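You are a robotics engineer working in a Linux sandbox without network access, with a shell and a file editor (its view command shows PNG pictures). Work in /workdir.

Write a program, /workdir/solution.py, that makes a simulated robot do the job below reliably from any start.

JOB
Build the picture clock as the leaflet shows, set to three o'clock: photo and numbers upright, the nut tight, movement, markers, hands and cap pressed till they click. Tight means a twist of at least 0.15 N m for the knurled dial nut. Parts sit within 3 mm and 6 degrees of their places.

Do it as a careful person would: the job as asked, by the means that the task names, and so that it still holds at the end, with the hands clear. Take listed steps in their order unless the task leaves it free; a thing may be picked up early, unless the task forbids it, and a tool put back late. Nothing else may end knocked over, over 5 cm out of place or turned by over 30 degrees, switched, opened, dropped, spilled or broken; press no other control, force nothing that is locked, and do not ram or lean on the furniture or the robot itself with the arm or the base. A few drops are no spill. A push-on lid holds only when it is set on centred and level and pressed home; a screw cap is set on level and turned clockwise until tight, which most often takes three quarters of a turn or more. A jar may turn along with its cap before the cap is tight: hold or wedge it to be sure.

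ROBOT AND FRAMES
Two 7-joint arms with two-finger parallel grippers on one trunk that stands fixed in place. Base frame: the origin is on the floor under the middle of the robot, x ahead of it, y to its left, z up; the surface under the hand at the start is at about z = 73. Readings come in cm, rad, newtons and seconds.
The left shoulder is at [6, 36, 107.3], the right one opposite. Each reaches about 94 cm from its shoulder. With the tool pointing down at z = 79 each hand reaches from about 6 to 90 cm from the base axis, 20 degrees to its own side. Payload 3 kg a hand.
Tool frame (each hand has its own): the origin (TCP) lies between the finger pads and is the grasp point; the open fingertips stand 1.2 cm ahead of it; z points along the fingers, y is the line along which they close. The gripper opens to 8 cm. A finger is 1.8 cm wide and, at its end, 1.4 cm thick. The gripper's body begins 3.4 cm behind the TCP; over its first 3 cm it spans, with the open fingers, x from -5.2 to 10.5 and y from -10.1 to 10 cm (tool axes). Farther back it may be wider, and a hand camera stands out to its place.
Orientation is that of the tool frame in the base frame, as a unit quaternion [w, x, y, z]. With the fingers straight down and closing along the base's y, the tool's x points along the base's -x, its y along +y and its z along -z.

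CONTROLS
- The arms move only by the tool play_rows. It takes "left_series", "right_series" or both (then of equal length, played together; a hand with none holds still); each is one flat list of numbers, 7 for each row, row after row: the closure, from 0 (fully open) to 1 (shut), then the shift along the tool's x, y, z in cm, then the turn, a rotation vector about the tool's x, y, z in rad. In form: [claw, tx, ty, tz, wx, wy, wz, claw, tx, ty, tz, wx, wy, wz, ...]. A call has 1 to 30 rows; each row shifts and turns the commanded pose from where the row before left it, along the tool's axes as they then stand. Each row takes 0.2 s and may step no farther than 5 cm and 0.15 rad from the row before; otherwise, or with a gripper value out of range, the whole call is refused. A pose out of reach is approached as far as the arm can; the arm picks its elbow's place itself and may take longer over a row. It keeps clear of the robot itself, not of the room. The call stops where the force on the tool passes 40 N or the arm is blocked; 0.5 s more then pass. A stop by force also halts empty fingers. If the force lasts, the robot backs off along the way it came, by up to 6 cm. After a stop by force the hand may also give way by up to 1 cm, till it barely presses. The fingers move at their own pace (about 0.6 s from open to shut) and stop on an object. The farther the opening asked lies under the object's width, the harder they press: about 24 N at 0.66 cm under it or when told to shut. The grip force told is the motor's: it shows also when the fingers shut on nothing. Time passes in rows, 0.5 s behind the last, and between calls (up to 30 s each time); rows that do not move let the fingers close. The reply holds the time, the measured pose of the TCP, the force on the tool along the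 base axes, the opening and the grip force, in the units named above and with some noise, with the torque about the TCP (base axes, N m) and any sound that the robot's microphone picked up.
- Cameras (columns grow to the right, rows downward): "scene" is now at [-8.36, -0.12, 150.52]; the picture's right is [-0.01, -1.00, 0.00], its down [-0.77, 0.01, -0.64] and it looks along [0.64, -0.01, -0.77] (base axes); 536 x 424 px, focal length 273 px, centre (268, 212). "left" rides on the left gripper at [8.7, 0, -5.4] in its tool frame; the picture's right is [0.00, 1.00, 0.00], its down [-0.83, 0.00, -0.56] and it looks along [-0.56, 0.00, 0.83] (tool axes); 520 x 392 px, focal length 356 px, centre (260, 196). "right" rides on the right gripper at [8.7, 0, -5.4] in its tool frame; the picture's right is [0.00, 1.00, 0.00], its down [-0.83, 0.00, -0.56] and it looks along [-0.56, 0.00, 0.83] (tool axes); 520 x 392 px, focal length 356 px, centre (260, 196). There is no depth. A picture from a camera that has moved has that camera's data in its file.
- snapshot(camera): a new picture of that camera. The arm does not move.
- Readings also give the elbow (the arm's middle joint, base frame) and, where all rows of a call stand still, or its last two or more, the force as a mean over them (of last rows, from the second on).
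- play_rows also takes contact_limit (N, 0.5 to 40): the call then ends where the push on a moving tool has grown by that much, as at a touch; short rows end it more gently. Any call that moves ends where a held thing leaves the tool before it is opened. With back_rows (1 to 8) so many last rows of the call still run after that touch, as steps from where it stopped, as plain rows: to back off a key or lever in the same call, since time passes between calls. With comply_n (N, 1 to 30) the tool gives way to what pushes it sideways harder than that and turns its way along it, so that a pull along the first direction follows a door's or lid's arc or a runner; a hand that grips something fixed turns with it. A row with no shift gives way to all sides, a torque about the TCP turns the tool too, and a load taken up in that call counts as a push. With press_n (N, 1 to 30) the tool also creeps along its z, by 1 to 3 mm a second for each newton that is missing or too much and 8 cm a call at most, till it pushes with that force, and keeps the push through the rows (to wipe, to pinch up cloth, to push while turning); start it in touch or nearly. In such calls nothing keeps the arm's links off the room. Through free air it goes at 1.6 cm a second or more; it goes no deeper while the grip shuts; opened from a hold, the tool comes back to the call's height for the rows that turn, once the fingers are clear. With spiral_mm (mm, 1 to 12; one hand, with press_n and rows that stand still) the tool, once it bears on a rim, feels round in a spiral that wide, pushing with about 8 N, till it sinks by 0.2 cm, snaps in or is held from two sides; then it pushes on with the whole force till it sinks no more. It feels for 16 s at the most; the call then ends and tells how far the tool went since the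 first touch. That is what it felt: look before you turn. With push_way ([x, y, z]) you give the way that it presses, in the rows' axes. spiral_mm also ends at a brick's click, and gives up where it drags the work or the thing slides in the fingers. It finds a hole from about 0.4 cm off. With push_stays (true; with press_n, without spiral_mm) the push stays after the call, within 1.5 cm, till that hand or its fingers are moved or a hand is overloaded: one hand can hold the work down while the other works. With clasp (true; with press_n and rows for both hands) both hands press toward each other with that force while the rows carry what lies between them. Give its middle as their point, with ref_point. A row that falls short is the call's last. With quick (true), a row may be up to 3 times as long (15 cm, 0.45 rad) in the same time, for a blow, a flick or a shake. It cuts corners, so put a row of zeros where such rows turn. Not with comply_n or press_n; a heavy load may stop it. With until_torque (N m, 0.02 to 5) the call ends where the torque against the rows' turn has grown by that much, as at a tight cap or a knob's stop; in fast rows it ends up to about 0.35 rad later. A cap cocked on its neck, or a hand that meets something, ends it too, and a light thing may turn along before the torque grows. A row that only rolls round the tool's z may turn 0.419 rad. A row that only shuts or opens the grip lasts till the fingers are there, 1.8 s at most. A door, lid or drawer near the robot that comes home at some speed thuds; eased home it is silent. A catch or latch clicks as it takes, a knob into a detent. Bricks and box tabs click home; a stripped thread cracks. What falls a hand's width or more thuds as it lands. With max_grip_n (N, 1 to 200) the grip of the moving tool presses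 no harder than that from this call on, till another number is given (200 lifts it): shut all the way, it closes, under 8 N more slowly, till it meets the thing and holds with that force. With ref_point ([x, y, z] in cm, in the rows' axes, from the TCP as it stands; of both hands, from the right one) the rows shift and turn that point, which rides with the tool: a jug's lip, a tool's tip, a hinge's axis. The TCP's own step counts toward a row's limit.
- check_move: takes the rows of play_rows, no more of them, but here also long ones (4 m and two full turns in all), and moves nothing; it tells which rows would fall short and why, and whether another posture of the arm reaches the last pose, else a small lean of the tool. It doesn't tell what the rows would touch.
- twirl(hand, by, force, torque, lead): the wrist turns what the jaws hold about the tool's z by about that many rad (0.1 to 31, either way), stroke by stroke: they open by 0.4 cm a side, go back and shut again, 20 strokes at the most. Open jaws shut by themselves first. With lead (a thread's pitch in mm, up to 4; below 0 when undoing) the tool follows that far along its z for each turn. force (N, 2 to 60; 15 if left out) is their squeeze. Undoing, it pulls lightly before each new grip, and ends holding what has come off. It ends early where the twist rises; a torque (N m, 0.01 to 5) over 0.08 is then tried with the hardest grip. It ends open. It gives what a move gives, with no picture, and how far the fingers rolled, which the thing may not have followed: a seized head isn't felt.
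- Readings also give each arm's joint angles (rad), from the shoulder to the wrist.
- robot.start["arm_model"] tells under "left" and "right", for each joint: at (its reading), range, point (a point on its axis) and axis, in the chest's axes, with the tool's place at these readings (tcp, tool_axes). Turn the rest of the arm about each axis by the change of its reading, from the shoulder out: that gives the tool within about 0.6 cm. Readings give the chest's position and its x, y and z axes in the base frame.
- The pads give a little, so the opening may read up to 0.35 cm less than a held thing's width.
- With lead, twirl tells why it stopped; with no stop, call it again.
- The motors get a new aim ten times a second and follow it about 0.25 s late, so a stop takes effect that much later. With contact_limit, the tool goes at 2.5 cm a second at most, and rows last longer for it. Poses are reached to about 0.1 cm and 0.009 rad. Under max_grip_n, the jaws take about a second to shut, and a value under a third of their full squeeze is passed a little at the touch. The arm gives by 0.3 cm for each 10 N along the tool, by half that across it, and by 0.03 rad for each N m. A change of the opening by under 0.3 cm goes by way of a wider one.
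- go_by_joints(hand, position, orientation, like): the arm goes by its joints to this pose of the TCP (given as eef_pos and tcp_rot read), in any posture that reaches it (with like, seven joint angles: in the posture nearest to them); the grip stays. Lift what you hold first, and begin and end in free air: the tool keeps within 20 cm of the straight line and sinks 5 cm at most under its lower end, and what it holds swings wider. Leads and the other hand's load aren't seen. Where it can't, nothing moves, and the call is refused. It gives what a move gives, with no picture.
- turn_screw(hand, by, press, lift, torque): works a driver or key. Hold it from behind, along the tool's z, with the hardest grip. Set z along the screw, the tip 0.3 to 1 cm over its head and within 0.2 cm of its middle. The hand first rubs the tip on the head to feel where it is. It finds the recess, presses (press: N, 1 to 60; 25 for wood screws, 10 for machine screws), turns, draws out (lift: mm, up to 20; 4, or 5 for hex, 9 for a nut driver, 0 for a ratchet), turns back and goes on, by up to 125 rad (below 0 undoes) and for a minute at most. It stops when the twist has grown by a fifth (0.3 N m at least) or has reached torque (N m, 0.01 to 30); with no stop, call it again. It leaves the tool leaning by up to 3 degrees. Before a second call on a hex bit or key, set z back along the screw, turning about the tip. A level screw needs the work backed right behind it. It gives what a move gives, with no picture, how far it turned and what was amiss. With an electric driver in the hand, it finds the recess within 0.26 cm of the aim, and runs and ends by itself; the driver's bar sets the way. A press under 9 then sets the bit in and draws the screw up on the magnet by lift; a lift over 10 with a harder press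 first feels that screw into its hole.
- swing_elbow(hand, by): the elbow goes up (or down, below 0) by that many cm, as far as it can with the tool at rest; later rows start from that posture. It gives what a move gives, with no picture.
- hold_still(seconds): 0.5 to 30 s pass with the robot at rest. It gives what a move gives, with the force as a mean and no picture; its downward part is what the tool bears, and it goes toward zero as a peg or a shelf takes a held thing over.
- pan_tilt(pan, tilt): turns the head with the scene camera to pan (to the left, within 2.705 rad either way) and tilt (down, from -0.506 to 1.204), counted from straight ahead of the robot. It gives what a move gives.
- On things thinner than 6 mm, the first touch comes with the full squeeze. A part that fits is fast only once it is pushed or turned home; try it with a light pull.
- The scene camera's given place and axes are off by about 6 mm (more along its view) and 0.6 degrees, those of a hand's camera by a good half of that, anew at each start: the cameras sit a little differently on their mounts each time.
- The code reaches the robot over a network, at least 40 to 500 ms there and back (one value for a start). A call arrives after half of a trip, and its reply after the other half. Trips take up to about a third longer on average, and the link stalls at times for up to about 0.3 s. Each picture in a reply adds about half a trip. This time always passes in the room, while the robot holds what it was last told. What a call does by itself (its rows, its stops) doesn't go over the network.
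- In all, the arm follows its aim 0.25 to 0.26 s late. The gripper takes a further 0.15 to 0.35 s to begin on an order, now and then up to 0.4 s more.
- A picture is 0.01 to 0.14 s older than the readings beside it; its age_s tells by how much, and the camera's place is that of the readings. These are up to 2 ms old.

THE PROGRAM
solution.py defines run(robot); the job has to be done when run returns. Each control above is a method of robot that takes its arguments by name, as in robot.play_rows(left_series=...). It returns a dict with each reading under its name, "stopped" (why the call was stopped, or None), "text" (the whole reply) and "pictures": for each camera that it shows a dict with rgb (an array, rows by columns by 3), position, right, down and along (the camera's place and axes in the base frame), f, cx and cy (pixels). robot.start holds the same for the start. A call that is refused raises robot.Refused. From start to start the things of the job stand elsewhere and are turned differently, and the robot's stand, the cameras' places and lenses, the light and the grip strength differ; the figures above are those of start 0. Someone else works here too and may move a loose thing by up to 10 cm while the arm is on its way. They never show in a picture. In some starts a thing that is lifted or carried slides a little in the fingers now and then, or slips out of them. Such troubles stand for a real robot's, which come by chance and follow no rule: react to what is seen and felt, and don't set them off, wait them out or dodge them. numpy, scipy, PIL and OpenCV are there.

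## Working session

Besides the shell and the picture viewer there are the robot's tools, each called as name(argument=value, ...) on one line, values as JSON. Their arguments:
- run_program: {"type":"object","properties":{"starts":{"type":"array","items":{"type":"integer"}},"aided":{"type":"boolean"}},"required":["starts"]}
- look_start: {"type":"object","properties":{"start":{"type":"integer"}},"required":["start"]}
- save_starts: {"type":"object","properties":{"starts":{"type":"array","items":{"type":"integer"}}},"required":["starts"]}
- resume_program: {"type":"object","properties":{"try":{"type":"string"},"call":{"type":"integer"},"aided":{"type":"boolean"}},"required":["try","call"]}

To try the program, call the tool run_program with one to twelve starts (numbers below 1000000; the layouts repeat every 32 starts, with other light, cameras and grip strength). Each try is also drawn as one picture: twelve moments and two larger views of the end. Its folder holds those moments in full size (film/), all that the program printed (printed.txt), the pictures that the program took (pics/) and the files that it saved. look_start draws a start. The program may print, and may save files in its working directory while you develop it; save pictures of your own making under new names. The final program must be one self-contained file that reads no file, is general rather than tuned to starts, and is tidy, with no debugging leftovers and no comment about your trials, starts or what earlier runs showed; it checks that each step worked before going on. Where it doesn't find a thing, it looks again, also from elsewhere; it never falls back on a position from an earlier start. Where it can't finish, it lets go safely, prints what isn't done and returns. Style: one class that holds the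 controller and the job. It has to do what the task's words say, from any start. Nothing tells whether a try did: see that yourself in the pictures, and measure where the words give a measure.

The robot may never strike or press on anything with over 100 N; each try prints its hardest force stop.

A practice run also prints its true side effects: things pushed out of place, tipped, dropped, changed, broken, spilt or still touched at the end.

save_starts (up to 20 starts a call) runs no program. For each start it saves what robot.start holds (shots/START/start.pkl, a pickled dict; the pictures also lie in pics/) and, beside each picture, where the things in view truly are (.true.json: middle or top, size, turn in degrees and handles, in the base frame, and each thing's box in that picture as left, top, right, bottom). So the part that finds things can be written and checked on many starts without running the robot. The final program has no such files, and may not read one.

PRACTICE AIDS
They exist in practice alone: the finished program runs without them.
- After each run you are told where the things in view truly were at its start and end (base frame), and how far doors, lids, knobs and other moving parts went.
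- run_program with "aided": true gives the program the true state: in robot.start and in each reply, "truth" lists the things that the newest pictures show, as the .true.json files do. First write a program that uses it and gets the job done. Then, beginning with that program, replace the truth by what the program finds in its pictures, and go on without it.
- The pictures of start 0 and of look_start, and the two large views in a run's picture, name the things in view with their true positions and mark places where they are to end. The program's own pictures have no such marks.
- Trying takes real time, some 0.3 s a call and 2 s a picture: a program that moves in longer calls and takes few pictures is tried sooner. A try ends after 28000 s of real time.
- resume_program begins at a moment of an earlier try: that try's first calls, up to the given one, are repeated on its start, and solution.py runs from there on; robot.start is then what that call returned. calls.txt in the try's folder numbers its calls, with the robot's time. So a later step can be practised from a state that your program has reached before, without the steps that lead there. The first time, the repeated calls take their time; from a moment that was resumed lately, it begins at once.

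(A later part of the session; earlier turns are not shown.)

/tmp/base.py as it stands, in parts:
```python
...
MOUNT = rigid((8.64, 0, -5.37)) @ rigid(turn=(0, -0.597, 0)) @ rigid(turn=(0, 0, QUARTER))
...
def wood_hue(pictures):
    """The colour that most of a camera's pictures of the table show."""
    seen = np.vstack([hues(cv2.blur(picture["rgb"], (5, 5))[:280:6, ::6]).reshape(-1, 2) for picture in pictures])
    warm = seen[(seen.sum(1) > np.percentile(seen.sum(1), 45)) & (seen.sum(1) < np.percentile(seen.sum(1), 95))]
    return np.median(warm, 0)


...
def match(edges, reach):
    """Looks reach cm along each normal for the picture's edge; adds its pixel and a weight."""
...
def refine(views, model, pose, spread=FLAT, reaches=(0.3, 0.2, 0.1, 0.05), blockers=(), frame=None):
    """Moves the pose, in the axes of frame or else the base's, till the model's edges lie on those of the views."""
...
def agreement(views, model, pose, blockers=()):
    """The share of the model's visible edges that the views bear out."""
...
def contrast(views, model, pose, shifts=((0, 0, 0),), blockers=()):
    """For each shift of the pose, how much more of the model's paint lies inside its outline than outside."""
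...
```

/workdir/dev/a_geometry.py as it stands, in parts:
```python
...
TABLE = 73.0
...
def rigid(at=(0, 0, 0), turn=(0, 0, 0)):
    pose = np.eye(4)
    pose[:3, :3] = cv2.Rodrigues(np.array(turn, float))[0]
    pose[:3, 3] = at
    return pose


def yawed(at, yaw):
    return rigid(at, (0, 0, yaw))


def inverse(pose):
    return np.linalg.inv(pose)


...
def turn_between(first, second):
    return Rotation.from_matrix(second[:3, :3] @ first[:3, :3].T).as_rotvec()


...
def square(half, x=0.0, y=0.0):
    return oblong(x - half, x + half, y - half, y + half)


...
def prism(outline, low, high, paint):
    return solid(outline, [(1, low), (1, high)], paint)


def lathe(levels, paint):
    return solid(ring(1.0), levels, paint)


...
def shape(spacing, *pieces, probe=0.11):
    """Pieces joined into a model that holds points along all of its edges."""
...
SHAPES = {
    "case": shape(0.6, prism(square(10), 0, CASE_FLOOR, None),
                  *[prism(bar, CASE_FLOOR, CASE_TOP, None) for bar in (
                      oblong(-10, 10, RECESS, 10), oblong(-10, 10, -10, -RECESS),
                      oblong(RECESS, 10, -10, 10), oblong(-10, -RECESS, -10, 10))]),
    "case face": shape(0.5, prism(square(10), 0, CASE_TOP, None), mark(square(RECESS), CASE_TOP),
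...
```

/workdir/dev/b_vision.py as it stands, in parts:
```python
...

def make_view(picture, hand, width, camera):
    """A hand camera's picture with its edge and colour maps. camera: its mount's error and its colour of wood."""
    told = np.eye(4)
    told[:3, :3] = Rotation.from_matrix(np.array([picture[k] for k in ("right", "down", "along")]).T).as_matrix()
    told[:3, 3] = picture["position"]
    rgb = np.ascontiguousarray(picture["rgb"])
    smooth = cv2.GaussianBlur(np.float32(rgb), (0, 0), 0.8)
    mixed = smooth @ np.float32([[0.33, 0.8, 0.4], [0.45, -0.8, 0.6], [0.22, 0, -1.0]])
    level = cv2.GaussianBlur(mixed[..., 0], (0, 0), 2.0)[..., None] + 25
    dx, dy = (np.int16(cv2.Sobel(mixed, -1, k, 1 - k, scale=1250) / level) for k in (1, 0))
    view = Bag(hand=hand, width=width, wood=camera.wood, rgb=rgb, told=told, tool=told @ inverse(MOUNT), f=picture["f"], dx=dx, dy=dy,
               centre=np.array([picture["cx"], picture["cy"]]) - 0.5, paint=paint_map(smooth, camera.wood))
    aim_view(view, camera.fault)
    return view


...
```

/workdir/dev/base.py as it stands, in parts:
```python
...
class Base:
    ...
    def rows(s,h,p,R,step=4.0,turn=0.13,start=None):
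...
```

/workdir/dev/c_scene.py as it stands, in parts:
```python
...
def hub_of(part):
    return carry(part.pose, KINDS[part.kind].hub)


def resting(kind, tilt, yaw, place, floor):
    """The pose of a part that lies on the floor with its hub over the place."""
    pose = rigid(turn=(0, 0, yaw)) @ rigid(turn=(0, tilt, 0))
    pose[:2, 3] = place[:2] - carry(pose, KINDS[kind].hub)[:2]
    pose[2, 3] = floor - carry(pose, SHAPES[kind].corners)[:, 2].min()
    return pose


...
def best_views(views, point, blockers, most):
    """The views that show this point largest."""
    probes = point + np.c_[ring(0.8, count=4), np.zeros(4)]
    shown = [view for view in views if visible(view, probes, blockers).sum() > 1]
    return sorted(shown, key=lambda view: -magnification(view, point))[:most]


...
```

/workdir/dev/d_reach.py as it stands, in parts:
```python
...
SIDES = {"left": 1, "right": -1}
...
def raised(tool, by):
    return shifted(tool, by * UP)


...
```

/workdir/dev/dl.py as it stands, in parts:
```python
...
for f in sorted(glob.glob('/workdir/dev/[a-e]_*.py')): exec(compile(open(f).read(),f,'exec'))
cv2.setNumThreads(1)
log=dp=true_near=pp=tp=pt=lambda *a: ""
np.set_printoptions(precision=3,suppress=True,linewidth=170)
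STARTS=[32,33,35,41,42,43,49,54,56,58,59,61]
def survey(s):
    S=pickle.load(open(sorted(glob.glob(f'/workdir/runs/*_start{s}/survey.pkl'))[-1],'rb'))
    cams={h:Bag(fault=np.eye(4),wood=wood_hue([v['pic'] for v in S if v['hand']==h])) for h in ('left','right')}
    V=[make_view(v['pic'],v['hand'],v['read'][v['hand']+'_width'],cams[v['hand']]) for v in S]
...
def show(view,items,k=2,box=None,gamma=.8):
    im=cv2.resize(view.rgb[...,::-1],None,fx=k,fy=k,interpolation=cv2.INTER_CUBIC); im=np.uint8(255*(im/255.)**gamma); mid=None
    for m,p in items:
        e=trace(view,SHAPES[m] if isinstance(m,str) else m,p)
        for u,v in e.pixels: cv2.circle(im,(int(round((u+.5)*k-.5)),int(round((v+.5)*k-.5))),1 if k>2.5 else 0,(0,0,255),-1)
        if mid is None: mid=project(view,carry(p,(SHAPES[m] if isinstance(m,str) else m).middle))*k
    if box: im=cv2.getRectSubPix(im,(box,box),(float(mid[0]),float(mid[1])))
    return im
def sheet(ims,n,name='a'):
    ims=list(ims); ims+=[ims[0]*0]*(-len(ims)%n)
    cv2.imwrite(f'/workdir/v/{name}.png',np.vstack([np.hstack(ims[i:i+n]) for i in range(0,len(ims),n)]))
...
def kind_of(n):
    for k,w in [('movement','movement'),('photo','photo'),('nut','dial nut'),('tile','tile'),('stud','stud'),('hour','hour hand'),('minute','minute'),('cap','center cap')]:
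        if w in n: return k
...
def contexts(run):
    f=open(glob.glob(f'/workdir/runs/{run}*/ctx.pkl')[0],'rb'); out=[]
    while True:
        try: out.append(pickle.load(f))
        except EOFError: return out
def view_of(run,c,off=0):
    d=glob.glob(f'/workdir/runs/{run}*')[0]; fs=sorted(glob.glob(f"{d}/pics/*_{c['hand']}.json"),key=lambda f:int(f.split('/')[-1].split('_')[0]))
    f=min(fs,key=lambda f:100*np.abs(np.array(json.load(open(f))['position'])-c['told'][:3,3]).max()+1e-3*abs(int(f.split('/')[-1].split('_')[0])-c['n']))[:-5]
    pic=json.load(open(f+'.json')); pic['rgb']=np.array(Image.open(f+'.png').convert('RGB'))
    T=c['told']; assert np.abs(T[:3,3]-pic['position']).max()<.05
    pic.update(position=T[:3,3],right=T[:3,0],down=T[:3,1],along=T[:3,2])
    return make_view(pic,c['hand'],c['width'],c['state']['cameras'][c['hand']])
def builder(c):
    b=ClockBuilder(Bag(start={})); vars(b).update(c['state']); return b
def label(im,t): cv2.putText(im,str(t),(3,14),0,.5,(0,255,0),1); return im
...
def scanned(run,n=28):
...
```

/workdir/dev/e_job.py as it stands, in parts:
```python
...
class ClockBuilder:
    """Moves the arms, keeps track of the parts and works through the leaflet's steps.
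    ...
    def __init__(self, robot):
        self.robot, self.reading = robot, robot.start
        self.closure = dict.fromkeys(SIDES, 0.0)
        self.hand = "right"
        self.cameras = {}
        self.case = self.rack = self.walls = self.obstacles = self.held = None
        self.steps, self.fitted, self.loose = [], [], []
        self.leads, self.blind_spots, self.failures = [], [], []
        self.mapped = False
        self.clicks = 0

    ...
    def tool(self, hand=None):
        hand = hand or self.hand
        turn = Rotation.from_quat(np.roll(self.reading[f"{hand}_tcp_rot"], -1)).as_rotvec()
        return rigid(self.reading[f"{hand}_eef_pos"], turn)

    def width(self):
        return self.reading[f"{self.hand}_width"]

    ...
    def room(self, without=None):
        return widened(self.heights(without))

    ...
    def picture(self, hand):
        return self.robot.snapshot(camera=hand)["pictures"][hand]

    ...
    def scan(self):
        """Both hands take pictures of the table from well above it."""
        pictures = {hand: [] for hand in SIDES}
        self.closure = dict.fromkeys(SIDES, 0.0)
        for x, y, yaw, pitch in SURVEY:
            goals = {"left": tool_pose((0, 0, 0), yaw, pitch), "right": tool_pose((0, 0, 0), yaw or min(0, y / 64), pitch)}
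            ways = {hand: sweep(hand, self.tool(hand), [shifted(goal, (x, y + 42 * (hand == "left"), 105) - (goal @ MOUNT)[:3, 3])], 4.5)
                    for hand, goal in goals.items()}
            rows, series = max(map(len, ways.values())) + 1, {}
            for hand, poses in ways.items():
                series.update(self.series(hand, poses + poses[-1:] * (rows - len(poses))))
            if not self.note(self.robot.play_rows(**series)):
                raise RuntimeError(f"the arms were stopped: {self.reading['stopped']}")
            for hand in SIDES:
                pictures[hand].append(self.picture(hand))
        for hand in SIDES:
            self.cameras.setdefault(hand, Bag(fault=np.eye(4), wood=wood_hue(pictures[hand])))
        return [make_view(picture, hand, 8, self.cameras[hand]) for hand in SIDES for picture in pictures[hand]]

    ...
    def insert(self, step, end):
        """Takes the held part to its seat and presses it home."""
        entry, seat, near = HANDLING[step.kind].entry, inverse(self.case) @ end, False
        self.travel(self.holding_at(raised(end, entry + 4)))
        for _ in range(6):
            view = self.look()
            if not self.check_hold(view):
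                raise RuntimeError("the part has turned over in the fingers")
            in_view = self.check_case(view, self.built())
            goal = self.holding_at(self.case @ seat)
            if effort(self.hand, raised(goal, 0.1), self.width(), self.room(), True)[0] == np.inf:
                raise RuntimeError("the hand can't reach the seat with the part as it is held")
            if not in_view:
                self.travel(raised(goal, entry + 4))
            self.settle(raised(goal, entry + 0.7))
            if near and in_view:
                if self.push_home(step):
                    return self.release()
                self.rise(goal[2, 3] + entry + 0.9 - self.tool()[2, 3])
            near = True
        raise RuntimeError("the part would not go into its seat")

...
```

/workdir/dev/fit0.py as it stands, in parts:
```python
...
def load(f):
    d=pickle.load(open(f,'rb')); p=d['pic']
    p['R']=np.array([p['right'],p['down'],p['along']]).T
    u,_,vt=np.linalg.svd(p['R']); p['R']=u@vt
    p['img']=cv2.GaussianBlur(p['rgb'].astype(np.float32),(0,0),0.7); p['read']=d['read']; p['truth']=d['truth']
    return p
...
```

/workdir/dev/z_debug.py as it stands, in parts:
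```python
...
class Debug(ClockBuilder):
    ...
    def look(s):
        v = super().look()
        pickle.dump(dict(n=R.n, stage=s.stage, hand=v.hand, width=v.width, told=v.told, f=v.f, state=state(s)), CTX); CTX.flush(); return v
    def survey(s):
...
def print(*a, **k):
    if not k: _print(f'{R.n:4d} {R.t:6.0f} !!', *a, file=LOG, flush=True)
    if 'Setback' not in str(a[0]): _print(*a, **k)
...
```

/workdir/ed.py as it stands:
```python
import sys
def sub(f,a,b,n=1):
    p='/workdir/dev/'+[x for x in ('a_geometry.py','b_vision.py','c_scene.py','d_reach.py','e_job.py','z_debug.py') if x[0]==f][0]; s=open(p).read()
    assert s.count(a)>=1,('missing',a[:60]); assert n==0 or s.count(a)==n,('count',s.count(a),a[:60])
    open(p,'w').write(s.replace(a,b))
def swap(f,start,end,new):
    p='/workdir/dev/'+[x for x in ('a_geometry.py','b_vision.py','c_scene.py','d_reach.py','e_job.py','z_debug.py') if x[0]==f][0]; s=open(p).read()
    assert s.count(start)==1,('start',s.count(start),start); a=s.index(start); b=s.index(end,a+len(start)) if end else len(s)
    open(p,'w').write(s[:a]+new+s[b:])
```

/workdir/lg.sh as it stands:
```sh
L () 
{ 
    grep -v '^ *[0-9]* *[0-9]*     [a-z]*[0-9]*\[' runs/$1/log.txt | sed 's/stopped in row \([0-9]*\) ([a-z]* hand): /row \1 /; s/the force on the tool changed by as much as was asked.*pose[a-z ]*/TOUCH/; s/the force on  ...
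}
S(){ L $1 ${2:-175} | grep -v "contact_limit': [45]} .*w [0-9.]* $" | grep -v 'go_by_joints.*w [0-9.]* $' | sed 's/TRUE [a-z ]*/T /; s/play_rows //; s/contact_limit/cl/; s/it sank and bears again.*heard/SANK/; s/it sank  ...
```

```bash
cd /workdir; . lg.sh; F(){ S $1 ${3:-170} | sed -n "/$2/,\$p" | grep -v "go_by_joints\|fits \|calib"; }; echo 104; F 027_start104 'STEP stud 8' | head -30; echo; echo 92; F 027_start92 'STEP hour' | head -44
```

```text
104
 565   1109 STEP stud 8 real 1193 cpu 134
 569   1142   choose cap[79.12 -17.29 h0.9 l0.0] m0.51 right aside cost 3.0 open 2.8 [78.54 -17.15 74.38 y-14 p-0] -> [43.58 -0.43 74.38 y46 p-0]
 573   1148   inspect True cap[79.10 -17.32 h0.9 l0.0] m0.79 d[-0.02 -0.03  0.  ] r[0. 0. 0.] T [79.1, -17.3, 73.6] y150.0 t0
 574   1150 STEP stud 8 real 1248 cpu 159
 574   1150   search [79.  -3.6]
 583   1189     new [] gone []
 583   1189   search [32.4 41.4]
 591   1206     new [] gone []
 591   1206   search [32.4 18.8]
 601   1228     new [] gone []
 601   1228   search [74.4 22.8]
 609   1244     new [] gone []
 609   1244 SURVEY
 653   1314   case [67.42 -3.09 h-91.2 l0.0] rack [66.02 22.53 73.00 h-90.1 l0.0] cpu 48
 653   1314   search [78.4 -2.8]
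 661   1359     new [] gone []
 661   1359   search [32.6 43.8]
 672   1384     new [] gone []
 672   1384   search [32.4 23.8]
 682   1404     new [] gone []
 682   1404   search [32.4  0.4]
 692   1427     new [] gone []
 692   1427 !! Gave up on stud 8: its part is not to be found within reach. Not done: stud 8, hour hand, minute hand, cap.
 694   1454 END 263 MB real 1612 cpu 309

92
 677   1347 STEP hour hand real 1417 cpu 127
 678   1347   choose hour[71.21 -68.59 h79.1 l0.0] m0.57 right final cost 0.6 open 3.0 [71.21 -68.59 74.40 y-71 p-0] -> [66.94 -23.01 79.00 y117 p-0]
 682   1358   inspect True hour[71.13 -68.65 h78.8 l0.0] m0.79 d[-0.07 -0.06  0.  ] r[ 0.    0.   -0.25] T [71.4, -67.0, 73.4] y79.0 t0
 691   1372   picked w 1.66 elbow [35.06, -46.0, 117.6] [-0.251, 0.998, -0.279, 1.356, 0.319, 0.833, 0.613]
 693   1378   hold d[-0.11  0.   -0.03] r[-0.01 -0.16  0.47] agr 0.31->0.75 mid [ 66.95 -24.42  83.93] [67.06 -22.77 83.54 h-93.9 l0.3] T [67.1, -24.7,
 693   1378   case [66.93 -23.02 h-92.8 l0.0] d[-0.01 -0.01  0.  ] r agr 0.66
 697   1383   hold d[ 0.04  0.01 -0.02] r[-0.04  0.06  0.01] agr 0.76->0.77 mid [ 66.79 -24.64  80.69] [66.88 -22.98 80.30 h-93.2 l0.2] T [66.9, -24.8,
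 697   1383   case [66.91 -22.95 h-93.1 l0.0] d[-0.03  0.07  0.  ] r agr 0.70
 701   1391     {'cl': 3} pos [66.92, -22.92, 79.85] F [-1.0, 0.5, 0.0] w 1.66 row 10 TOUCH
 702   1393     {'press_n': 12, 'spiral_mm': 2.5} pos [66.85, -22.95, 79.03] F [0.1, -0.2, 0.2] w 1.66 row 3 SANK
 702   1393   home True [-0.04 -0.10 4.65 h-0.0 l0.5] seat [0.00 0.00 4.60 h0.0 l0.0]
 705   1396   case [66.91 -23.02 h-93.0 l0.0] d[ 0.01 -0.07  0.  ] r agr 0.75
 705   1396   verify hour hand d[ 0.    0.02 -0.03] r[-0.05  0.02 -1.1 ] 0.66 T [66.8, -24.6, 78.0] y-92.0 t0
 705   1396 STEP minute hand real 1469 cpu 131
 706   1396   choose minute[72.54 -45.54 h-53.4 l0.0] m0.68 right final cost 0.8 open 3.0 [72.54 -45.54 74.40 y172 p-0] -> [66.91 -23.02 79.90 y132 p-0]
 710   1406   inspect True minute[72.55 -45.60 h-52.9 l0.0] m0.89 d[ 0.02 -0.06  0.  ] r[0.  0.  0.5] T [74.6, -44.0, 73.4] y-53.0 t0
 718   1419   picked w 1.68 elbow [32.83, -48.05, 121.69] [-0.552, 0.887, 0.457, 1.655, -0.541, 0.726, -2.834]
 720   1422   hold d[-0.24 -0.   -0.02] r[ 0.01 -0.05  0.09] agr 0.30->0.79 mid [ 69.33 -22.71  83.87] [66.68 -22.58 83.48 h-92.9 l0.2] T [69.5, -23.0
 720   1422   case [66.92 -23.01 h-93.1 l0.0] d[0.01 0.01 0.  ] r[ 0 agr 0.79
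 724   1427   hold d[-0.04  0.    0.01] r[0.04 0.1  0.35] agr 0.80->0.82 mid [ 69.56 -23.1   80.62] [66.91 -22.93 80.21 h-93.7 l0.2] T [66.8, -24.6, 78
 724   1427   case [66.91 -23.00 h-93.0 l0.0] d[-0.02  0.01  0.  ] r agr 0.83
 728   1434     {'cl': 3} pos [67.12, -23.13, 81.22] F [0.3, 0.0, 0.8] w 1.67 row 5 TOUCH
 729   1439     {'press_n': 12, 'spiral_mm': 2.5} pos [66.91, -23.01, 79.93] F [0.3, -0.7, 1.3] w 1.67 row 3 SANK
 729   1439   home True [-0.20 -0.21 5.51 h0.4 l0.2] seat [0.00 0.00 5.50 h0.0 l0.0]
 732   1443   case [66.87 -23.05 h-93.0 l0.0] d[-0.03 -0.05  0.  ] r agr 0.76
 732   1443   verify minute hand d[ 0.01  0.02 -0.03] r[-0.01  0.02  1.11] 0.72 T [69.5, -23.1, 78.9] y-92.0 t0
 732   1443 STEP cap real 1521 cpu 136
 733   1443   choose cap[75.55 -57.87 73.80 h-171.8 l90.0] m0.55 right aside cost 5.3 open 2.8 [74.96 -57.95 74.53 y8 p-14] -> [44.01 -0.06 74.59 y98 p22]
 737   1454   inspect False cap[75.37 -58.32 h-7.5 l0.0] m0.68 d[-0.19 -0.46 -0.8 ] r[-119.96   -0.73  118.83] T [75.3, -58.3, 73.6] y46.0 t0
 738   1456 STEP cap real 1531 cpu 137
 739   1456   choose cap[75.37 -58.32 h-7.5 l0.0] m0.68 right final cost 0.0 open 2.8 [75.37 -58.32 74.38 y7 p-0] -> [66.87 -23.05 80.68 y42 p-0]
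 743   1464   inspect True cap[75.36 -58.32 h-7.5 l0.0] m0.70 d[-0.01  0.    0.  ] r[0. 0. 0.] T [75.3, -58.3, 73.6] y46.0 t0
 752   1477   picked w 1.47 elbow [35.4, -44.94, 118.47] [-0.278, 0.976, -0.044, 1.363, 0.049, 0.808, -0.466]
 754   1482   hold d[-0.13  0.01 -0.02] r[ 0.    0.06 -0.01] agr 0.29->0.55 mid [ 67.24 -22.9   84.11] [67.24 -22.90 83.56 h26.8 l0.3] T [67.0, -23.1,
 754   1482   case [66.85 -23.04 h-93.0 l0.0] d[-0.03  0.01  0.  ] r agr 0.87
 758   1487   hold d[ 0.09 -0.02 -0.13] r[ 1.4  -1.6  -0.18] agr 0.51->0.60 mid [ 66.93 -23.08  80.94] [66.95 -23.08 80.39 h27.0 l2.0] T [66.8, -24.6, 
 758   1487   case [66.85 -23.03 h-93.0 l0.0] d[0.01 0.01 0.  ] r[0. agr 0.86
 758   1487 !! Setback: the hand can't reach the seat with the part as it is held
 758   1487 FREE
 759   1489   lay [44.00 0.00 73.19 h27.2 l1.3]
 761   1493   hold d[ 0.05  0.   -0.03] r[0.   0.06 0.02] agr 0.67->0.70 mid [44.01  0.02 76.37] [44.02 0.01 75.82 h27.2 l1.1] T [43.9, -0.1, 76.5] y8
 765   1500     {'cl': 2} pos [43.95, 0.03, 74.31] F [-1.0, 0.4, -0.8] w 1.47 row 10 TOUCH
 768   1505 STEP cap real 1579 cpu 141
 769   1505   choose cap[43.90 -0.01 h27.2 l0.0] m0.70 right final cost 0.0 open 2.8 [43.90 -0.01 74.38 y132 p-0] -> [66.85 -23.03 80.68 y-3 p-0]
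```

```bash
cd /workdir; . lg.sh; for r in 027_start92 027_start95; do S $r 170 | grep -B3 "can't reach" | grep "fits\|hold\|Setback" | head -14; done; S 027_start92 190 | sed -n '/STEP photo/,/^ *159 /p' | grep -v "go_by_joints\|calib" | tail -22;  grep -A22 "^ *[0-9]* *[0-9]*   case.*rack" runs/027_start94/log.txt | cut -c1-100 | grep "tile" ; cat dev/q13.py
```

```text
 159    310   fits 0.50 d[-0.09  0.   -0.02] r[ 0.01  0.06 -0.04] 0.75 d[ 0.09  0.01 -0.22] r[-0.58 -1.81  0.54] 0.58
 159    310   hold d[ 0.09  0.01 -0.22] r[-0.58 -1.81  0.54] agr 0.25->0.83 mid [ 67.25 -22.06  84.1 ] [67.26 -22.05 83.70 h13.0 l1.7] T [67.2, -22.1,
 159    310 !! Setback: the hand can't reach the seat with the part as it is held
 585   1196   fits 0.54 d[-0.25  0.01 -0.01] r[-0.01  0.21 -0.16] 0.55 d[-0.11  0.01 -0.17] r[-0.08 -0.1  -0.22] 0.66
 585   1196   hold d[ 0.13  0.   -0.37] r[-0.07  0.08  0.6 ] agr 0.14->0.81 mid [ 71.75 -15.59  81.47] [71.75 -15.58 80.63 h-63.9 l0.4] T [71.7, -15.6,
 585   1196 !! Setback: the hand can't reach the seat with the part as it is held
 611   1239   fits 0.54 d[-0.12  0.02 -0.02] r[-0.02  0.22  0.07] 0.71 d[ 0.16  0.02 -0.3 ] r[-0.35  0.24  0.6 ] 0.56
 611   1239   hold d[ 0.16  0.02 -0.3 ] r[-0.35  0.24  0.6 ] agr 0.14->0.79 mid [ 71.73 -15.62  81.55] [71.73 -15.62 80.72 h-48.9 l0.4] T [71.6, -15.6,
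 611   1239 !! Setback: the hand can't reach the seat with the part as it is held
 758   1487   fits 0.51 d[-0.01  0.01 -0.01] r[ 0.01 -0.02 -0.02] 0.52 d[ 0.09 -0.02 -0.13] r[ 1.4  -1.6  -0.18] 0.46
 758   1487   hold d[ 0.09 -0.02 -0.13] r[ 1.4  -1.6  -0.18] agr 0.51->0.60 mid [ 66.93 -23.08  80.94] [66.95 -23.08 80.39 h27.0 l2.0] T [66.8, -24.6, 
 758   1487 !! Setback: the hand can't reach the seat with the part as it is held
 788   1539   fits 0.53 d[-0.02  0.   -0.01] r[ 0.01 -0.06 -0.01] 0.65 d[ 0.12  0.01 -0.16] r[ 0.08 -1.81  0.09] 0.58
 788   1539   hold d[ 0.12  0.01 -0.16] r[ 0.08 -1.81  0.09] agr 0.46->0.73 mid [ 67.02 -23.04  80.99] [67.03 -23.05 80.44 h-108.4 l1.9] T [66.8, -23.
 366    736   fits 0.32 d[-0.28 -0.01 -0.01] r[-0.01  0.05  0.12] 0.40 d[-0.24 -0.01 -0.03] r[-0.04  4.43  0.15] 0.37 0.45 0.19
 366    736   hold d[ 0.8  -0.02 -0.93] r[ 0.51 64.73 -0.36] agr 0.21->0.65 mid [ 67.16 -11.3   78.34] [66.42 -11.10 77.99 h68.3 l65.1] T [66.7, -11.1,
 366    736 !! Setback: the hand can't reach the seat with the part as it is held
 112    211   hold d[ 0.14 -0.03 -0.09] r[0.23 0.04 0.04] agr 0.18->0.75 mid [ 67.35 -22.44  84.31] [67.35 -22.44 83.61 h-90.7 l0.2] T [67.2, -22.5, 84.5] y-91.0 t0
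 112    211   case [67.23 -22.43 h-90.1 l0.0] d[-0.01 -0.02  0.  ] r agr 0.47
 116    216   fits 0.74 d[-0.02  0.   -0.03] r[-0.   -0.6   0.19] 0.66 d[-0.03  0.01 -0.04] r[ 0.18 -0.84  0.3 ] 0.39
 116    216   hold d[-0.02  0.   -0.03] r[-0.   -0.6   0.19] agr 0.71->0.74 mid [ 67.28 -22.27  80.95] [67.28 -22.27 80.25 h-90.3 l0.6] T [67.2, -22.4, 81.1] y-90.0 t0
 116    216   case [67.23 -22.43 h-90.2 l0.0] d[0. 0. 0.] r[ 0.    0 agr 0.56
 118    222     {'cl': 3} pos [67.23, -22.34, 79.3] F [-0.2, -0.3, 0.0] w 3.26 row 15 TOUCH
 119    241     {'press_n': 10, 'spiral_mm': 2.5} pos [67.47, -22.16, 77.03] F [-1.9, 4.5, 6.1] w 3.26 
 119    241   home True [-0.14 0.23 2.37 h-0.4 l0.3] seat [0.00 0.00 2.30 h0.0 l0.0]
 122    245   case [67.44 -22.30 h-91.6 l0.0] d[0.21 0.13 0.  ] r[ 0 agr 0.84
 122    245   verify photo d[ 0.01  0.02 -0.19] r[ 0.19 -0.1  -0.1 ] 0.77 T [67.4, -22.3, 76.0] y-92.0 t0
 122    245 STEP nut real 342 cpu 57
 123    245   choose nut[45.81 -48.77 h0.4 l0.0] m0.69 right final cost 0.1 open 3.8 [45.81 -48.77 74.40 y15 p-0] -> [67.44 -22.30 78.10 y43 p-0]
 127    255   inspect True nut[45.82 -48.82 h0.4 l0.0] m0.69 d[ 0.01 -0.05  0.  ] r[0. 0. 0.] T [45.8, -48.8, 73.4] y162.0 t0
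 135    268 !! Setback: the fingers did not get the part
 135    268 FREE
 136    270 STEP nut real 360 cpu 59
 136    270   search [ 45.82 -48.82  73.4 ]
 142    278     new ['nut[40.09 -45.61 h-1.0 l0.0] m0.63'] gone []
 145    286   choose nut[40.09 -45.61 h-1.0 l0.0] m0.63 right final cost 0.1 open 3.8 [40.09 -45.61 74.40 y14 p-0] -> [67.44 -22.30 78.10 y28 p-0]
 149    294   inspect True nut[40.12 -45.62 h-1.0 l0.0] m0.67 d[ 0.03 -0.01  0.  ] r[0. 0. 0.] T [40.1, -45.6, 73.4] y152.0 t0
 157    306   picked w 2.46 elbow [22.19, -38.71, 135.6] [-0.106, 0.276, -0.079, 2.806, 0.346, 0.063, -0.768]
 159    310   fits 0.50 d[-0.09  0.   -0.02] r[ 0.01  0.06 -0.04] 0.75 d[ 0.09  0.01 -0.22] r[-0.58 -1.81  0.54] 0.58
  71    130     tile9[79.56 16.97 73.00 h-163.5 l0.0] m0.62
  71    130     tile12[70.36 35.30 73.00 h-88.5 l0.0] m0.54
  71    130     tile3[44.50 19.83 73.00 h-175.0 l0.0] m0.61
  71    130     tile6[48.36 4.35 73.00 h103.5 l0.0] m0.67
 357    805     tile12[70.36 35.30 73.00 h-88.5 l0.0] m0.54
 394    909 !! Gave up on tile 12: its part is not to be found within reach. Not done: tile 12, stud
exec(open('/workdir/dev/dl.py').read())
ims=[]
run=sys.argv[1]; ns=list(map(int,sys.argv[2:]))
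for c in contexts(run):
    if c['n'] in ns:
        v=view_of(run,c); b=builder(c)
        if b.held: it=[(b.held.part.kind,v.tool@b.held.pose)]
        else:
            p=min(b.loose,key=lambda p:gap(p.pose,v.tool)); it=[(p.kind,p.pose)]
        ims.append(label(show(v,it,3,400,.6),c['n']))
sheet(ims,5)
```

```bash
cd /workdir; cat > dev/q36.py <<'E'
exec(open('/workdir/dev/dl.py').read())
np.set_printoptions(legacy='1.25',precision=2)
for d in sorted(sum((glob.glob(f'/workdir/runs/{a}*') for a in sys.argv[1:]),[])):
    run=d.split('/')[-1]; C={c['n']:c for c in contexts(run)}; rows={}; last=-9
    for l in open(d+'/log.txt'):
        m=re.match(r' *(\d+) +\d+ +hold d\[(.*?)\].*mid \[(.*?)\].*TRUE (.*?) \[(.*?)\]',l)
        if not m or int(m[1]) not in C: continue
        c=C[int(m[1])]; k=c['state']['held'].part.kind; first=int(m[1])-last>9; last=int(m[1])
        if kind_of(m[4])!=k or k not in('stud','tile','nut','cap') or not first: continue
        dd=np.array(m[2].split(),float); mid=np.array(m[3].split(),float); T=np.array(eval(m[5])); R=(c['told']@inverse(MOUNT))[:3,:3]
        e=(T-mid)@R
        if np.abs(e).max()<.6 and np.abs(dd).max()<.6: rows.setdefault(c['hand'],[]).append(np.r_[e,e+dd])
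    cams=list(C.values())[-1]['state']['cameras']
    for h,r in rows.items(): print(run,h,len(r),'true-fit',np.mean(r,0)[:3],'true-prior',np.mean(r,0)[3:],'sd',np.std(r,0)[3:],'fault',cams[h].fault[:3,3],'f',round([c['f'] for c in C.values() if c['hand']==h][0],1))
E
python dev/q36.py 024 027; cat runs/027_start92/pics/$(ls runs/027_start92/pics | grep json | sed -n 20p)
```

```text
024_start72 right 1 true-fit [-0.01  0.03 -0.01] true-prior [-0.11  0.04 -0.03] sd [0. 0. 0.] fault [ 0.24  0.24 -0.23] f 356.2
024_start72 left 1 true-fit [-0.11 -0.    0.08] true-prior [-0.08  0.02  0.08] sd [0. 0. 0.] fault [-0.1  -0.19  0.07] f 356.2
024_start76 right 10 true-fit [ 0.09  0.07 -0.05] true-prior [ 0.04  0.06 -0.06] sd [0.11 0.05 0.04] fault [ 0.03 -0.13  0.11] f 356.2
024_start76 left 5 true-fit [-0.    0.02  0.03] true-prior [0.04 0.01 0.03] sd [0.04 0.04 0.06] fault [-0.09  0.24 -0.19] f 356.2
024_start83 right 5 true-fit [ 0.07  0.06 -0.02] true-prior [-0.03  0.04 -0.02] sd [0.03 0.04 0.03] fault [-0.12  0.14  0.47] f 356.2
024_start83 left 9 true-fit [ 0.04  0.   -0.  ] true-prior [-0.    0.    0.02] sd [0.04 0.04 0.05] fault [ 0.01 -0.05 -0.12] f 356.2
024_start88 right 3 true-fit [ 0.1  -0.05 -0.04] true-prior [ 0.05 -0.04 -0.05] sd [0.03 0.02 0.03] fault [-0.16 -0.08 -0.22] f 356.2
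024_start88 left 11 true-fit [ 0.01 -0.03  0.  ] true-prior [ 0.   -0.02 -0.  ] sd [0.06 0.05 0.03] fault [-0.15 -0.05 -0.36] f 356.2
027_start104 right 4 true-fit [ 0.03 -0.03 -0.02] true-prior [-0.08 -0.03 -0.02] sd [0.04 0.02 0.01] fault [-0.02  0.06 -0.2 ] f 356.2
027_start104 left 10 true-fit [-0.    0.    0.01] true-prior [-0.04  0.    0.02] sd [0.06 0.04 0.04] fault [ 0.12 -0.09 -0.31] f 356.2
027_start67 right 11 true-fit [-0.01 -0.02 -0.02] true-prior [-0.07 -0.03 -0.05] sd [0.08 0.05 0.04] fault [-0.    0.06 -0.52] f 356.2
027_start67 left 3 true-fit [-0.   -0.02  0.04] true-prior [-0.07 -0.03  0.06] sd [0.07 0.06 0.03] fault [-0.24  0.13  0.73] f 356.2
027_start70 right 10 true-fit [ 0.03 -0.01 -0.05] true-prior [-0.09 -0.02 -0.05] sd [0.05 0.04 0.04] fault [-0.26  0.27  0.3 ] f 356.2
027_start70 left 6 true-fit [-0.01 -0.    0.03] true-prior [-0.04 -0.    0.04] sd [0.07 0.04 0.03] fault [-0.02 -0.21  0.2 ] f 356.2
027_start71 right 13 true-fit [ 0.07 -0.03 -0.04] true-prior [ 0.   -0.03 -0.01] sd [0.06 0.02 0.1 ] fault [ 0.09  0.3  -0.35] f 356.2
027_start71 left 8 true-fit [ 0.04 -0.04  0.01] true-prior [ 0.03 -0.03  0.  ] sd [0.08 0.04 0.04] fault [ 0.   -0.14 -0.35] f 356.2
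027_start92 right 16 true-fit [ 0.27  0.02 -0.19] true-prior [ 0.2   0.03 -0.31] sd [0.08 0.02 0.05] fault [-0.21  0.11 -1.15] f 356.2
027_start92 left 4 true-fit [0.06 0.01 0.03] true-prior [0.08 0.01 0.03] sd [0.04 0.03 0.04] fault [ 0.24  0.03 -0.07] f 356.2
027_start94 right 3 true-fit [ 0.08  0.02 -0.06] true-prior [-0.02  0.02 -0.06] sd [0.04 0.   0.02] fault [ 0.11  0.02 -0.53] f 356.2
027_start94 left 1 true-fit [ 0.04 -0.07  0.01] true-prior [-0.08 -0.07  0.02] sd [0. 0. 0.] fault [ 0.3  -0.13 -0.48] f 356.2
027_start95 right 3 true-fit [ 0.07  0.02 -0.01] true-prior [-0.05  0.01 -0.04] sd [0.04 0.03 0.02] fault [-0.01  0.26  0.67] f 356.2
027_start95 left 13 true-fit [0.03 0.04 0.  ] true-prior [0.01 0.03 0.02] sd [0.06 0.04 0.03] fault [-0.01 -0.24 -0.26] f 356.2
{"position": [57.85, 19.76, 105.14], "right": [-0.6439, 0.7651, 0.0019], "down": [0.6547, 0.5497, 0.5188], "along": [0.3959, 0.3354, -0.8549], "f": 356.2, "cx": 260.0, "cy": 196.0, "age_s": 0.029}
```

```bash
cd /workdir; python - <<'E'
exec(open('/workdir/dev/dl.py').read())
np.set_printoptions(legacy='1.25',precision=3)
for f in sorted(glob.glob('shots/*/start.pkl'))[:32]:
    S=pickle.load(open(f,'rb')); o=[]
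    for h in SIDES:
        p=S['pictures'][h]; T=np.eye(4); T[:3,:3]=np.array([p[k] for k in('right','down','along')]).T; T[:3,3]=p['position']
        b=ClockBuilder(Bag(start=S)); M=inverse(MOUNT)@inverse(b.tool(h))@T
        o+=[h,M[:3,3].round(2),np.degrees(turn_between(np.eye(4),M)).round(1),p['f']]
    print(f.split('/')[1],*o)
E
head -c 700 runs/027_start92/calls.txt; ls runs/027_start92
```

```text
0 left [-0.02 -0.02 -0.1 ] [ 0.  -0.1 -0. ] 356.2 right [-0.04 -0.01  0.03] [-0.  -0.1 -0.1] 356.2
1 left [-0.01  0.06 -0.05] [-0.  0.  0.] 356.2 right [ 0.04 -0.02  0.02] [-0.  0.  0.] 356.2
10 left [-0.04  0.04 -0.04] [0. 0. 0.] 356.2 right [ 0.02 -0.01  0.07] [0. 0. 0.] 356.2
11 left [-0.07  0.05 -0.07] [ 0.   0.1 -0. ] 356.2 right [0.01 0.02 0.01] [ 0.   0.1 -0. ] 356.2
12 left [ 0.07 -0.02 -0.05] [0.1 0.  0. ] 356.2 right [-0.03 -0.09 -0.01] [ 0.1  0.  -0. ] 356.2
13 left [0.04 0.04 0.  ] [-0.  0. -0.] 356.2 right [ 0.06 -0.08  0.01] [-0.   0.  -0.1] 356.2
14 left [ 0.   -0.04 -0.07] [ 0.  0. -0.] 356.2 right [-0.06 -0.01  0.02] [0. 0. 0.] 356.2
15 left [ 0.03  0.06 -0.01] [-0.  -0.1  0.1] 356.2 right [ 0.02 -0.06 -0.  ] [-0.  -0.1  0.1] 356.2
16 left [-0.05 -0.02 -0.08] [-0. -0.  0.] 356.2 right [-0.06  0.02  0.05] [-0. -0.  0.] 356.2
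17 left [-0.05 -0.04 -0.09] [0. 0. 0.] 356.2 right [-0.04 -0.    0.06] [0. 0. 0.] 356.2
18 left [ 0.   -0.07 -0.08] [-0.  0. -0.] 356.2 right [-0.07 -0.03  0.01] [-0.  0. -0.] 356.2
19 left [-0.08 -0.05 -0.07] [ 0.   0.1 -0.1] 356.2 right [-0.05 -0.01  0.05] [ 0.   0.1 -0.1] 356.2
2 left [ 0.05  0.02 -0.02] [-0.  0.  0.] 356.2 right [-0.01 -0.09  0.  ] [-0.  0.  0.] 356.2
20 left [-0.04  0.04 -0.03] [-0.   0.1 -0.1] 356.2 right [ 0.02 -0.01  0.04] [-0.   0.  -0.1] 356.2
21 left [ 0.04  0.06 -0.03] [ 0.   0.  -0.1] 356.2 right [ 0.02 -0.07 -0.  ] [ 0.   0.1 -0.1] 356.2
22 left [-0.09  0.04 -0.06] [-0.1  0.1 -0. ] 356.2 right [0.03 0.01 0.03] [-0.1  0.  -0. ] 356.2
23 left [ 0.04  0.04 -0.03] [ 0.   0.1 -0. ] 356.2 right [ 0.04 -0.09  0.22] [ 0.   0.1 -0. ] 356.2
24 left [ 0.03 -0.06 -0.08] [ 0. -0. -0.] 356.2 right [-0.07 -0.03  0.01] [-0.   0.  -0.1] 356.2
25 left [ 0.01  0.02 -0.03] [-0.   0.  -0.1] 356.2 right [ 0.03 -0.06  0.01] [-0.   0.1 -0.1] 356.2
26 left [-0.02  0.03 -0.02] [-0.1  0.1 -0.1] 356.2 right [ 0.04 -0.02 -0.  ] [-0.1  0.1 -0. ] 356.2
27 left [ 0.01 -0.04 -0.09] [-0. -0. -0.] 356.2 right [-0.08 -0.05  0.36] [-0.1 -0.  -0. ] 356.2
28 left [-0.06  0.05 -0.02] [-0. -0. -0.] 356.2 right [ 0.06 -0.01  0.03] [-0.  0. -0.] 356.2
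29 left [-0.02  0.06 -0.01] [-0.1  0.1 -0. ] 356.2 right [ 0.05 -0.02 -0.  ] [-0.1  0.1 -0. ] 356.2
3 left [ 0.04 -0.   -0.05] [-0.1  0.  -0. ] 356.2 right [-0.06 -0.06  0.01] [-0.1  0.  -0. ] 356.2
30 left [-0.07  0.01 -0.08] [ 0.   0.1 -0.1] 356.2 right [-0.03  0.01  0.08] [ 0.   0.1 -0.1] 356.2
31 left [-0.05  0.06 -0.07] [ 0.  -0.  -0.1] 356.2 right [ 0.03 -0.01  0.01] [ 0. -0. -0.] 356.2
4 left [-0.03  0.04  0.01] [-0.1  0.1  0. ] 356.2 right [ 0.08 -0.02  0.05] [-0.1  0.   0.1] 356.2
5 left [-0.03  0.03 -0.01] [-0.1 -0.1 -0. ] 356.2 right [ 0.03 -0.01  0.04] [-0.1 -0.  -0. ] 356.2
6 left [ 0.02 -0.   -0.1 ] [-0.   0.1  0. ] 356.2 right [-0.09 -0.04 -0.  ] [-0.   0.1  0. ] 356.2
7 left [ 0.03  0.05 -0.02] [0.  0.  0.1] 356.2 right [ 0.07 -0.06  0.01] [0.  0.  0.1] 356.2
8 left [-0.02 -0.04 -0.09] [-0.1  0.1 -0.1] 356.2 right [-0.04 -0.01  0.03] [-0.1  0.1 -0.1] 356.2
9 left [ 0.03 -0.06 -0.08] [ 0.   0.  -0.1] 356.2 right [-0.06 -0.03  0.01] [ 0.1 -0.  -0. ] 356.2
1 3.1 s play_rows
2 3.5 s snapshot
3 4.0 s snapshot
4 6.1 s play_rows
5 6.4 s snapshot
6 6.9 s snapshot
7 9.4 s play_rows
8 9.7 s snapshot
9 10.2 s snapshot
10 12.1 s play_rows
11 12.4 s snapshot
12 12.8 s snapshot
13 14.6 s play_rows
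14 14.9 s snapshot
15 15.3 s snapshot
16 17.1 s play_rows
17 17.4 s snapshot
18 17.9 s snapshot
19 21.2 s play_rows
20 21.6 s snapshot
21 22.1 s snapshot
22 23.9 s play_rows
23 24.2 s snapshot
24 24.6 s snapshot
25 26.7 s play_rows
26 26.9 s snapshot
27 27.4 s snapshot
28 29.3 s play_rows
29 29.6 s snapshot
30 30.1 s snapshot
31 33.3 s play_rows
32 33.6 s snapshot
33 34.1 s snapshot
34 36.0 s play_rows
35 36.3 s snapshot
36 36.7 s snapshot
37 38.7 s play_rows
3calls.txt
ctx.pkl
film
film.png
log.txt
maps71.pkl
pics
printed.txt
solution.py
st
truth.pkl
```

```bash
cd /workdir; python - <<'E'
from ed import *
sub('b','''def make_view(picture, hand, width, camera):
    """A hand camera's picture with its edge and colour maps. camera: its mount's error and its colour of wood."""
    told = np.eye(4)
    told[:3, :3] = Rotation.from_matrix(np.array([picture[k] for k in ("right", "down", "along")]).T).as_matrix()
    told[:3, 3] = picture["position"]
    rgb = np.ascontiguousarray(picture["rgb"])
''','''def told_pose(picture):
    return rigid(picture["position"], Rotation.from_matrix(np.array([picture[k] for k in ("right", "down", "along")]).T).as_rotvec())


def make_view(picture, hand, width, camera):
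    """A hand camera's picture with its edge and colour maps. camera: its mount as told, its error, its colour of wood."""
    told, rgb = told_pose(picture), np.ascontiguousarray(picture["rgb"])
''')
sub('b','tool=told @ inverse(MOUNT), f=picture["f"], dx=dx, dy=dy,\n               centre','tool=told @ inverse(camera.mount), f=picture["f"],\n               dx=dx, dy=dy, centre')
sub('e','''            self.cameras.setdefault(hand, Bag(fault=np.eye(4), wood=wood_hue(pictures[hand])))
''','''            self.cameras[hand].wood = wood_hue(pictures[hand])
''')
sub('e','''        self.cameras = {}
''','''        self.cameras = {hand: Bag(mount=inverse(self.tool(hand)) @ told_pose(robot.start["pictures"][hand]), fault=np.eye(4))
                        for hand in SIDES}
''')
sub('e','raised(goal, 0.1), self.width(), self.room(), True)','raised(goal, 0.3), self.width(), self.room(), True)')
sub('z','''        v = super().look()
''','''        v = super().look(); d = inverse(s.tool()) @ v.tool
        if np.abs(d[:3, 3]).max() > 0.07: log('  TOOLDIFF', d[:3, 3])
''')
s=open('/workdir/dev/dl.py').read()
s=s.replace("cv2.setNumThreads(1)\n","""cv2.setNumThreads(1)
_mv=make_view
def make_view(p,h,w,c):
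    if not hasattr(c,'mount'): c.mount=MOUNT
    return _mv(p,h,w,c)
START0=pickle.load(open('/workdir/shots/0/start.pkl','rb'))
""",1).replace("Bag(start={})","Bag(start=START0)")
open('/workdir/dev/dl.py','w').write(s)
E
cat > dev/q37.py <<'E'
exec(open('/workdir/dev/dl.py').read())
np.set_printoptions(legacy='1.25',precision=2)
run='027_start67'; C=[c for c in contexts(run) if 529<c['n']<=533]; V=[view_of(run,c) for c in C]; b=builder(C[-1]); ims=[]
p=min(b.loose,key=lambda p:np.hypot(*(hub_of(p)[:2]-(61.9,-6))))
for k,t in (('cap',0),('stud',np.pi)):
    pose=refine(V,SHAPES[k],resting(k,t,0,np.array([61.9,-5.95]),TABLE)); print(k,pose[:3,3],agreement(V,SHAPES[k],pose),contrast(V,SHAPES[k],pose))
    ims+=[show(v,[(k,pose)],5,300,.7) for v in V]
V,b=scanned('027_start94')
for at in ((66,34.5),):
    m=shape(0.4,lathe([(1.1,0),(1.1,8.0)],'no wood'),prism(square(.02),8,8.8,None))
    for v in best_views(V,np.r_[at,78],[],4): ims.append(show(v,[(m,yawed((*at,TABLE),0))],3,300,1))
sheet(ims,4)
E
python dev/q37.py
```

```text
cap [61.91 -5.98 73.  ] 0.6445196656503719 [0.81]
stud [61.88 -5.83 74.67] 0.7078324218118704 [0.67]
```

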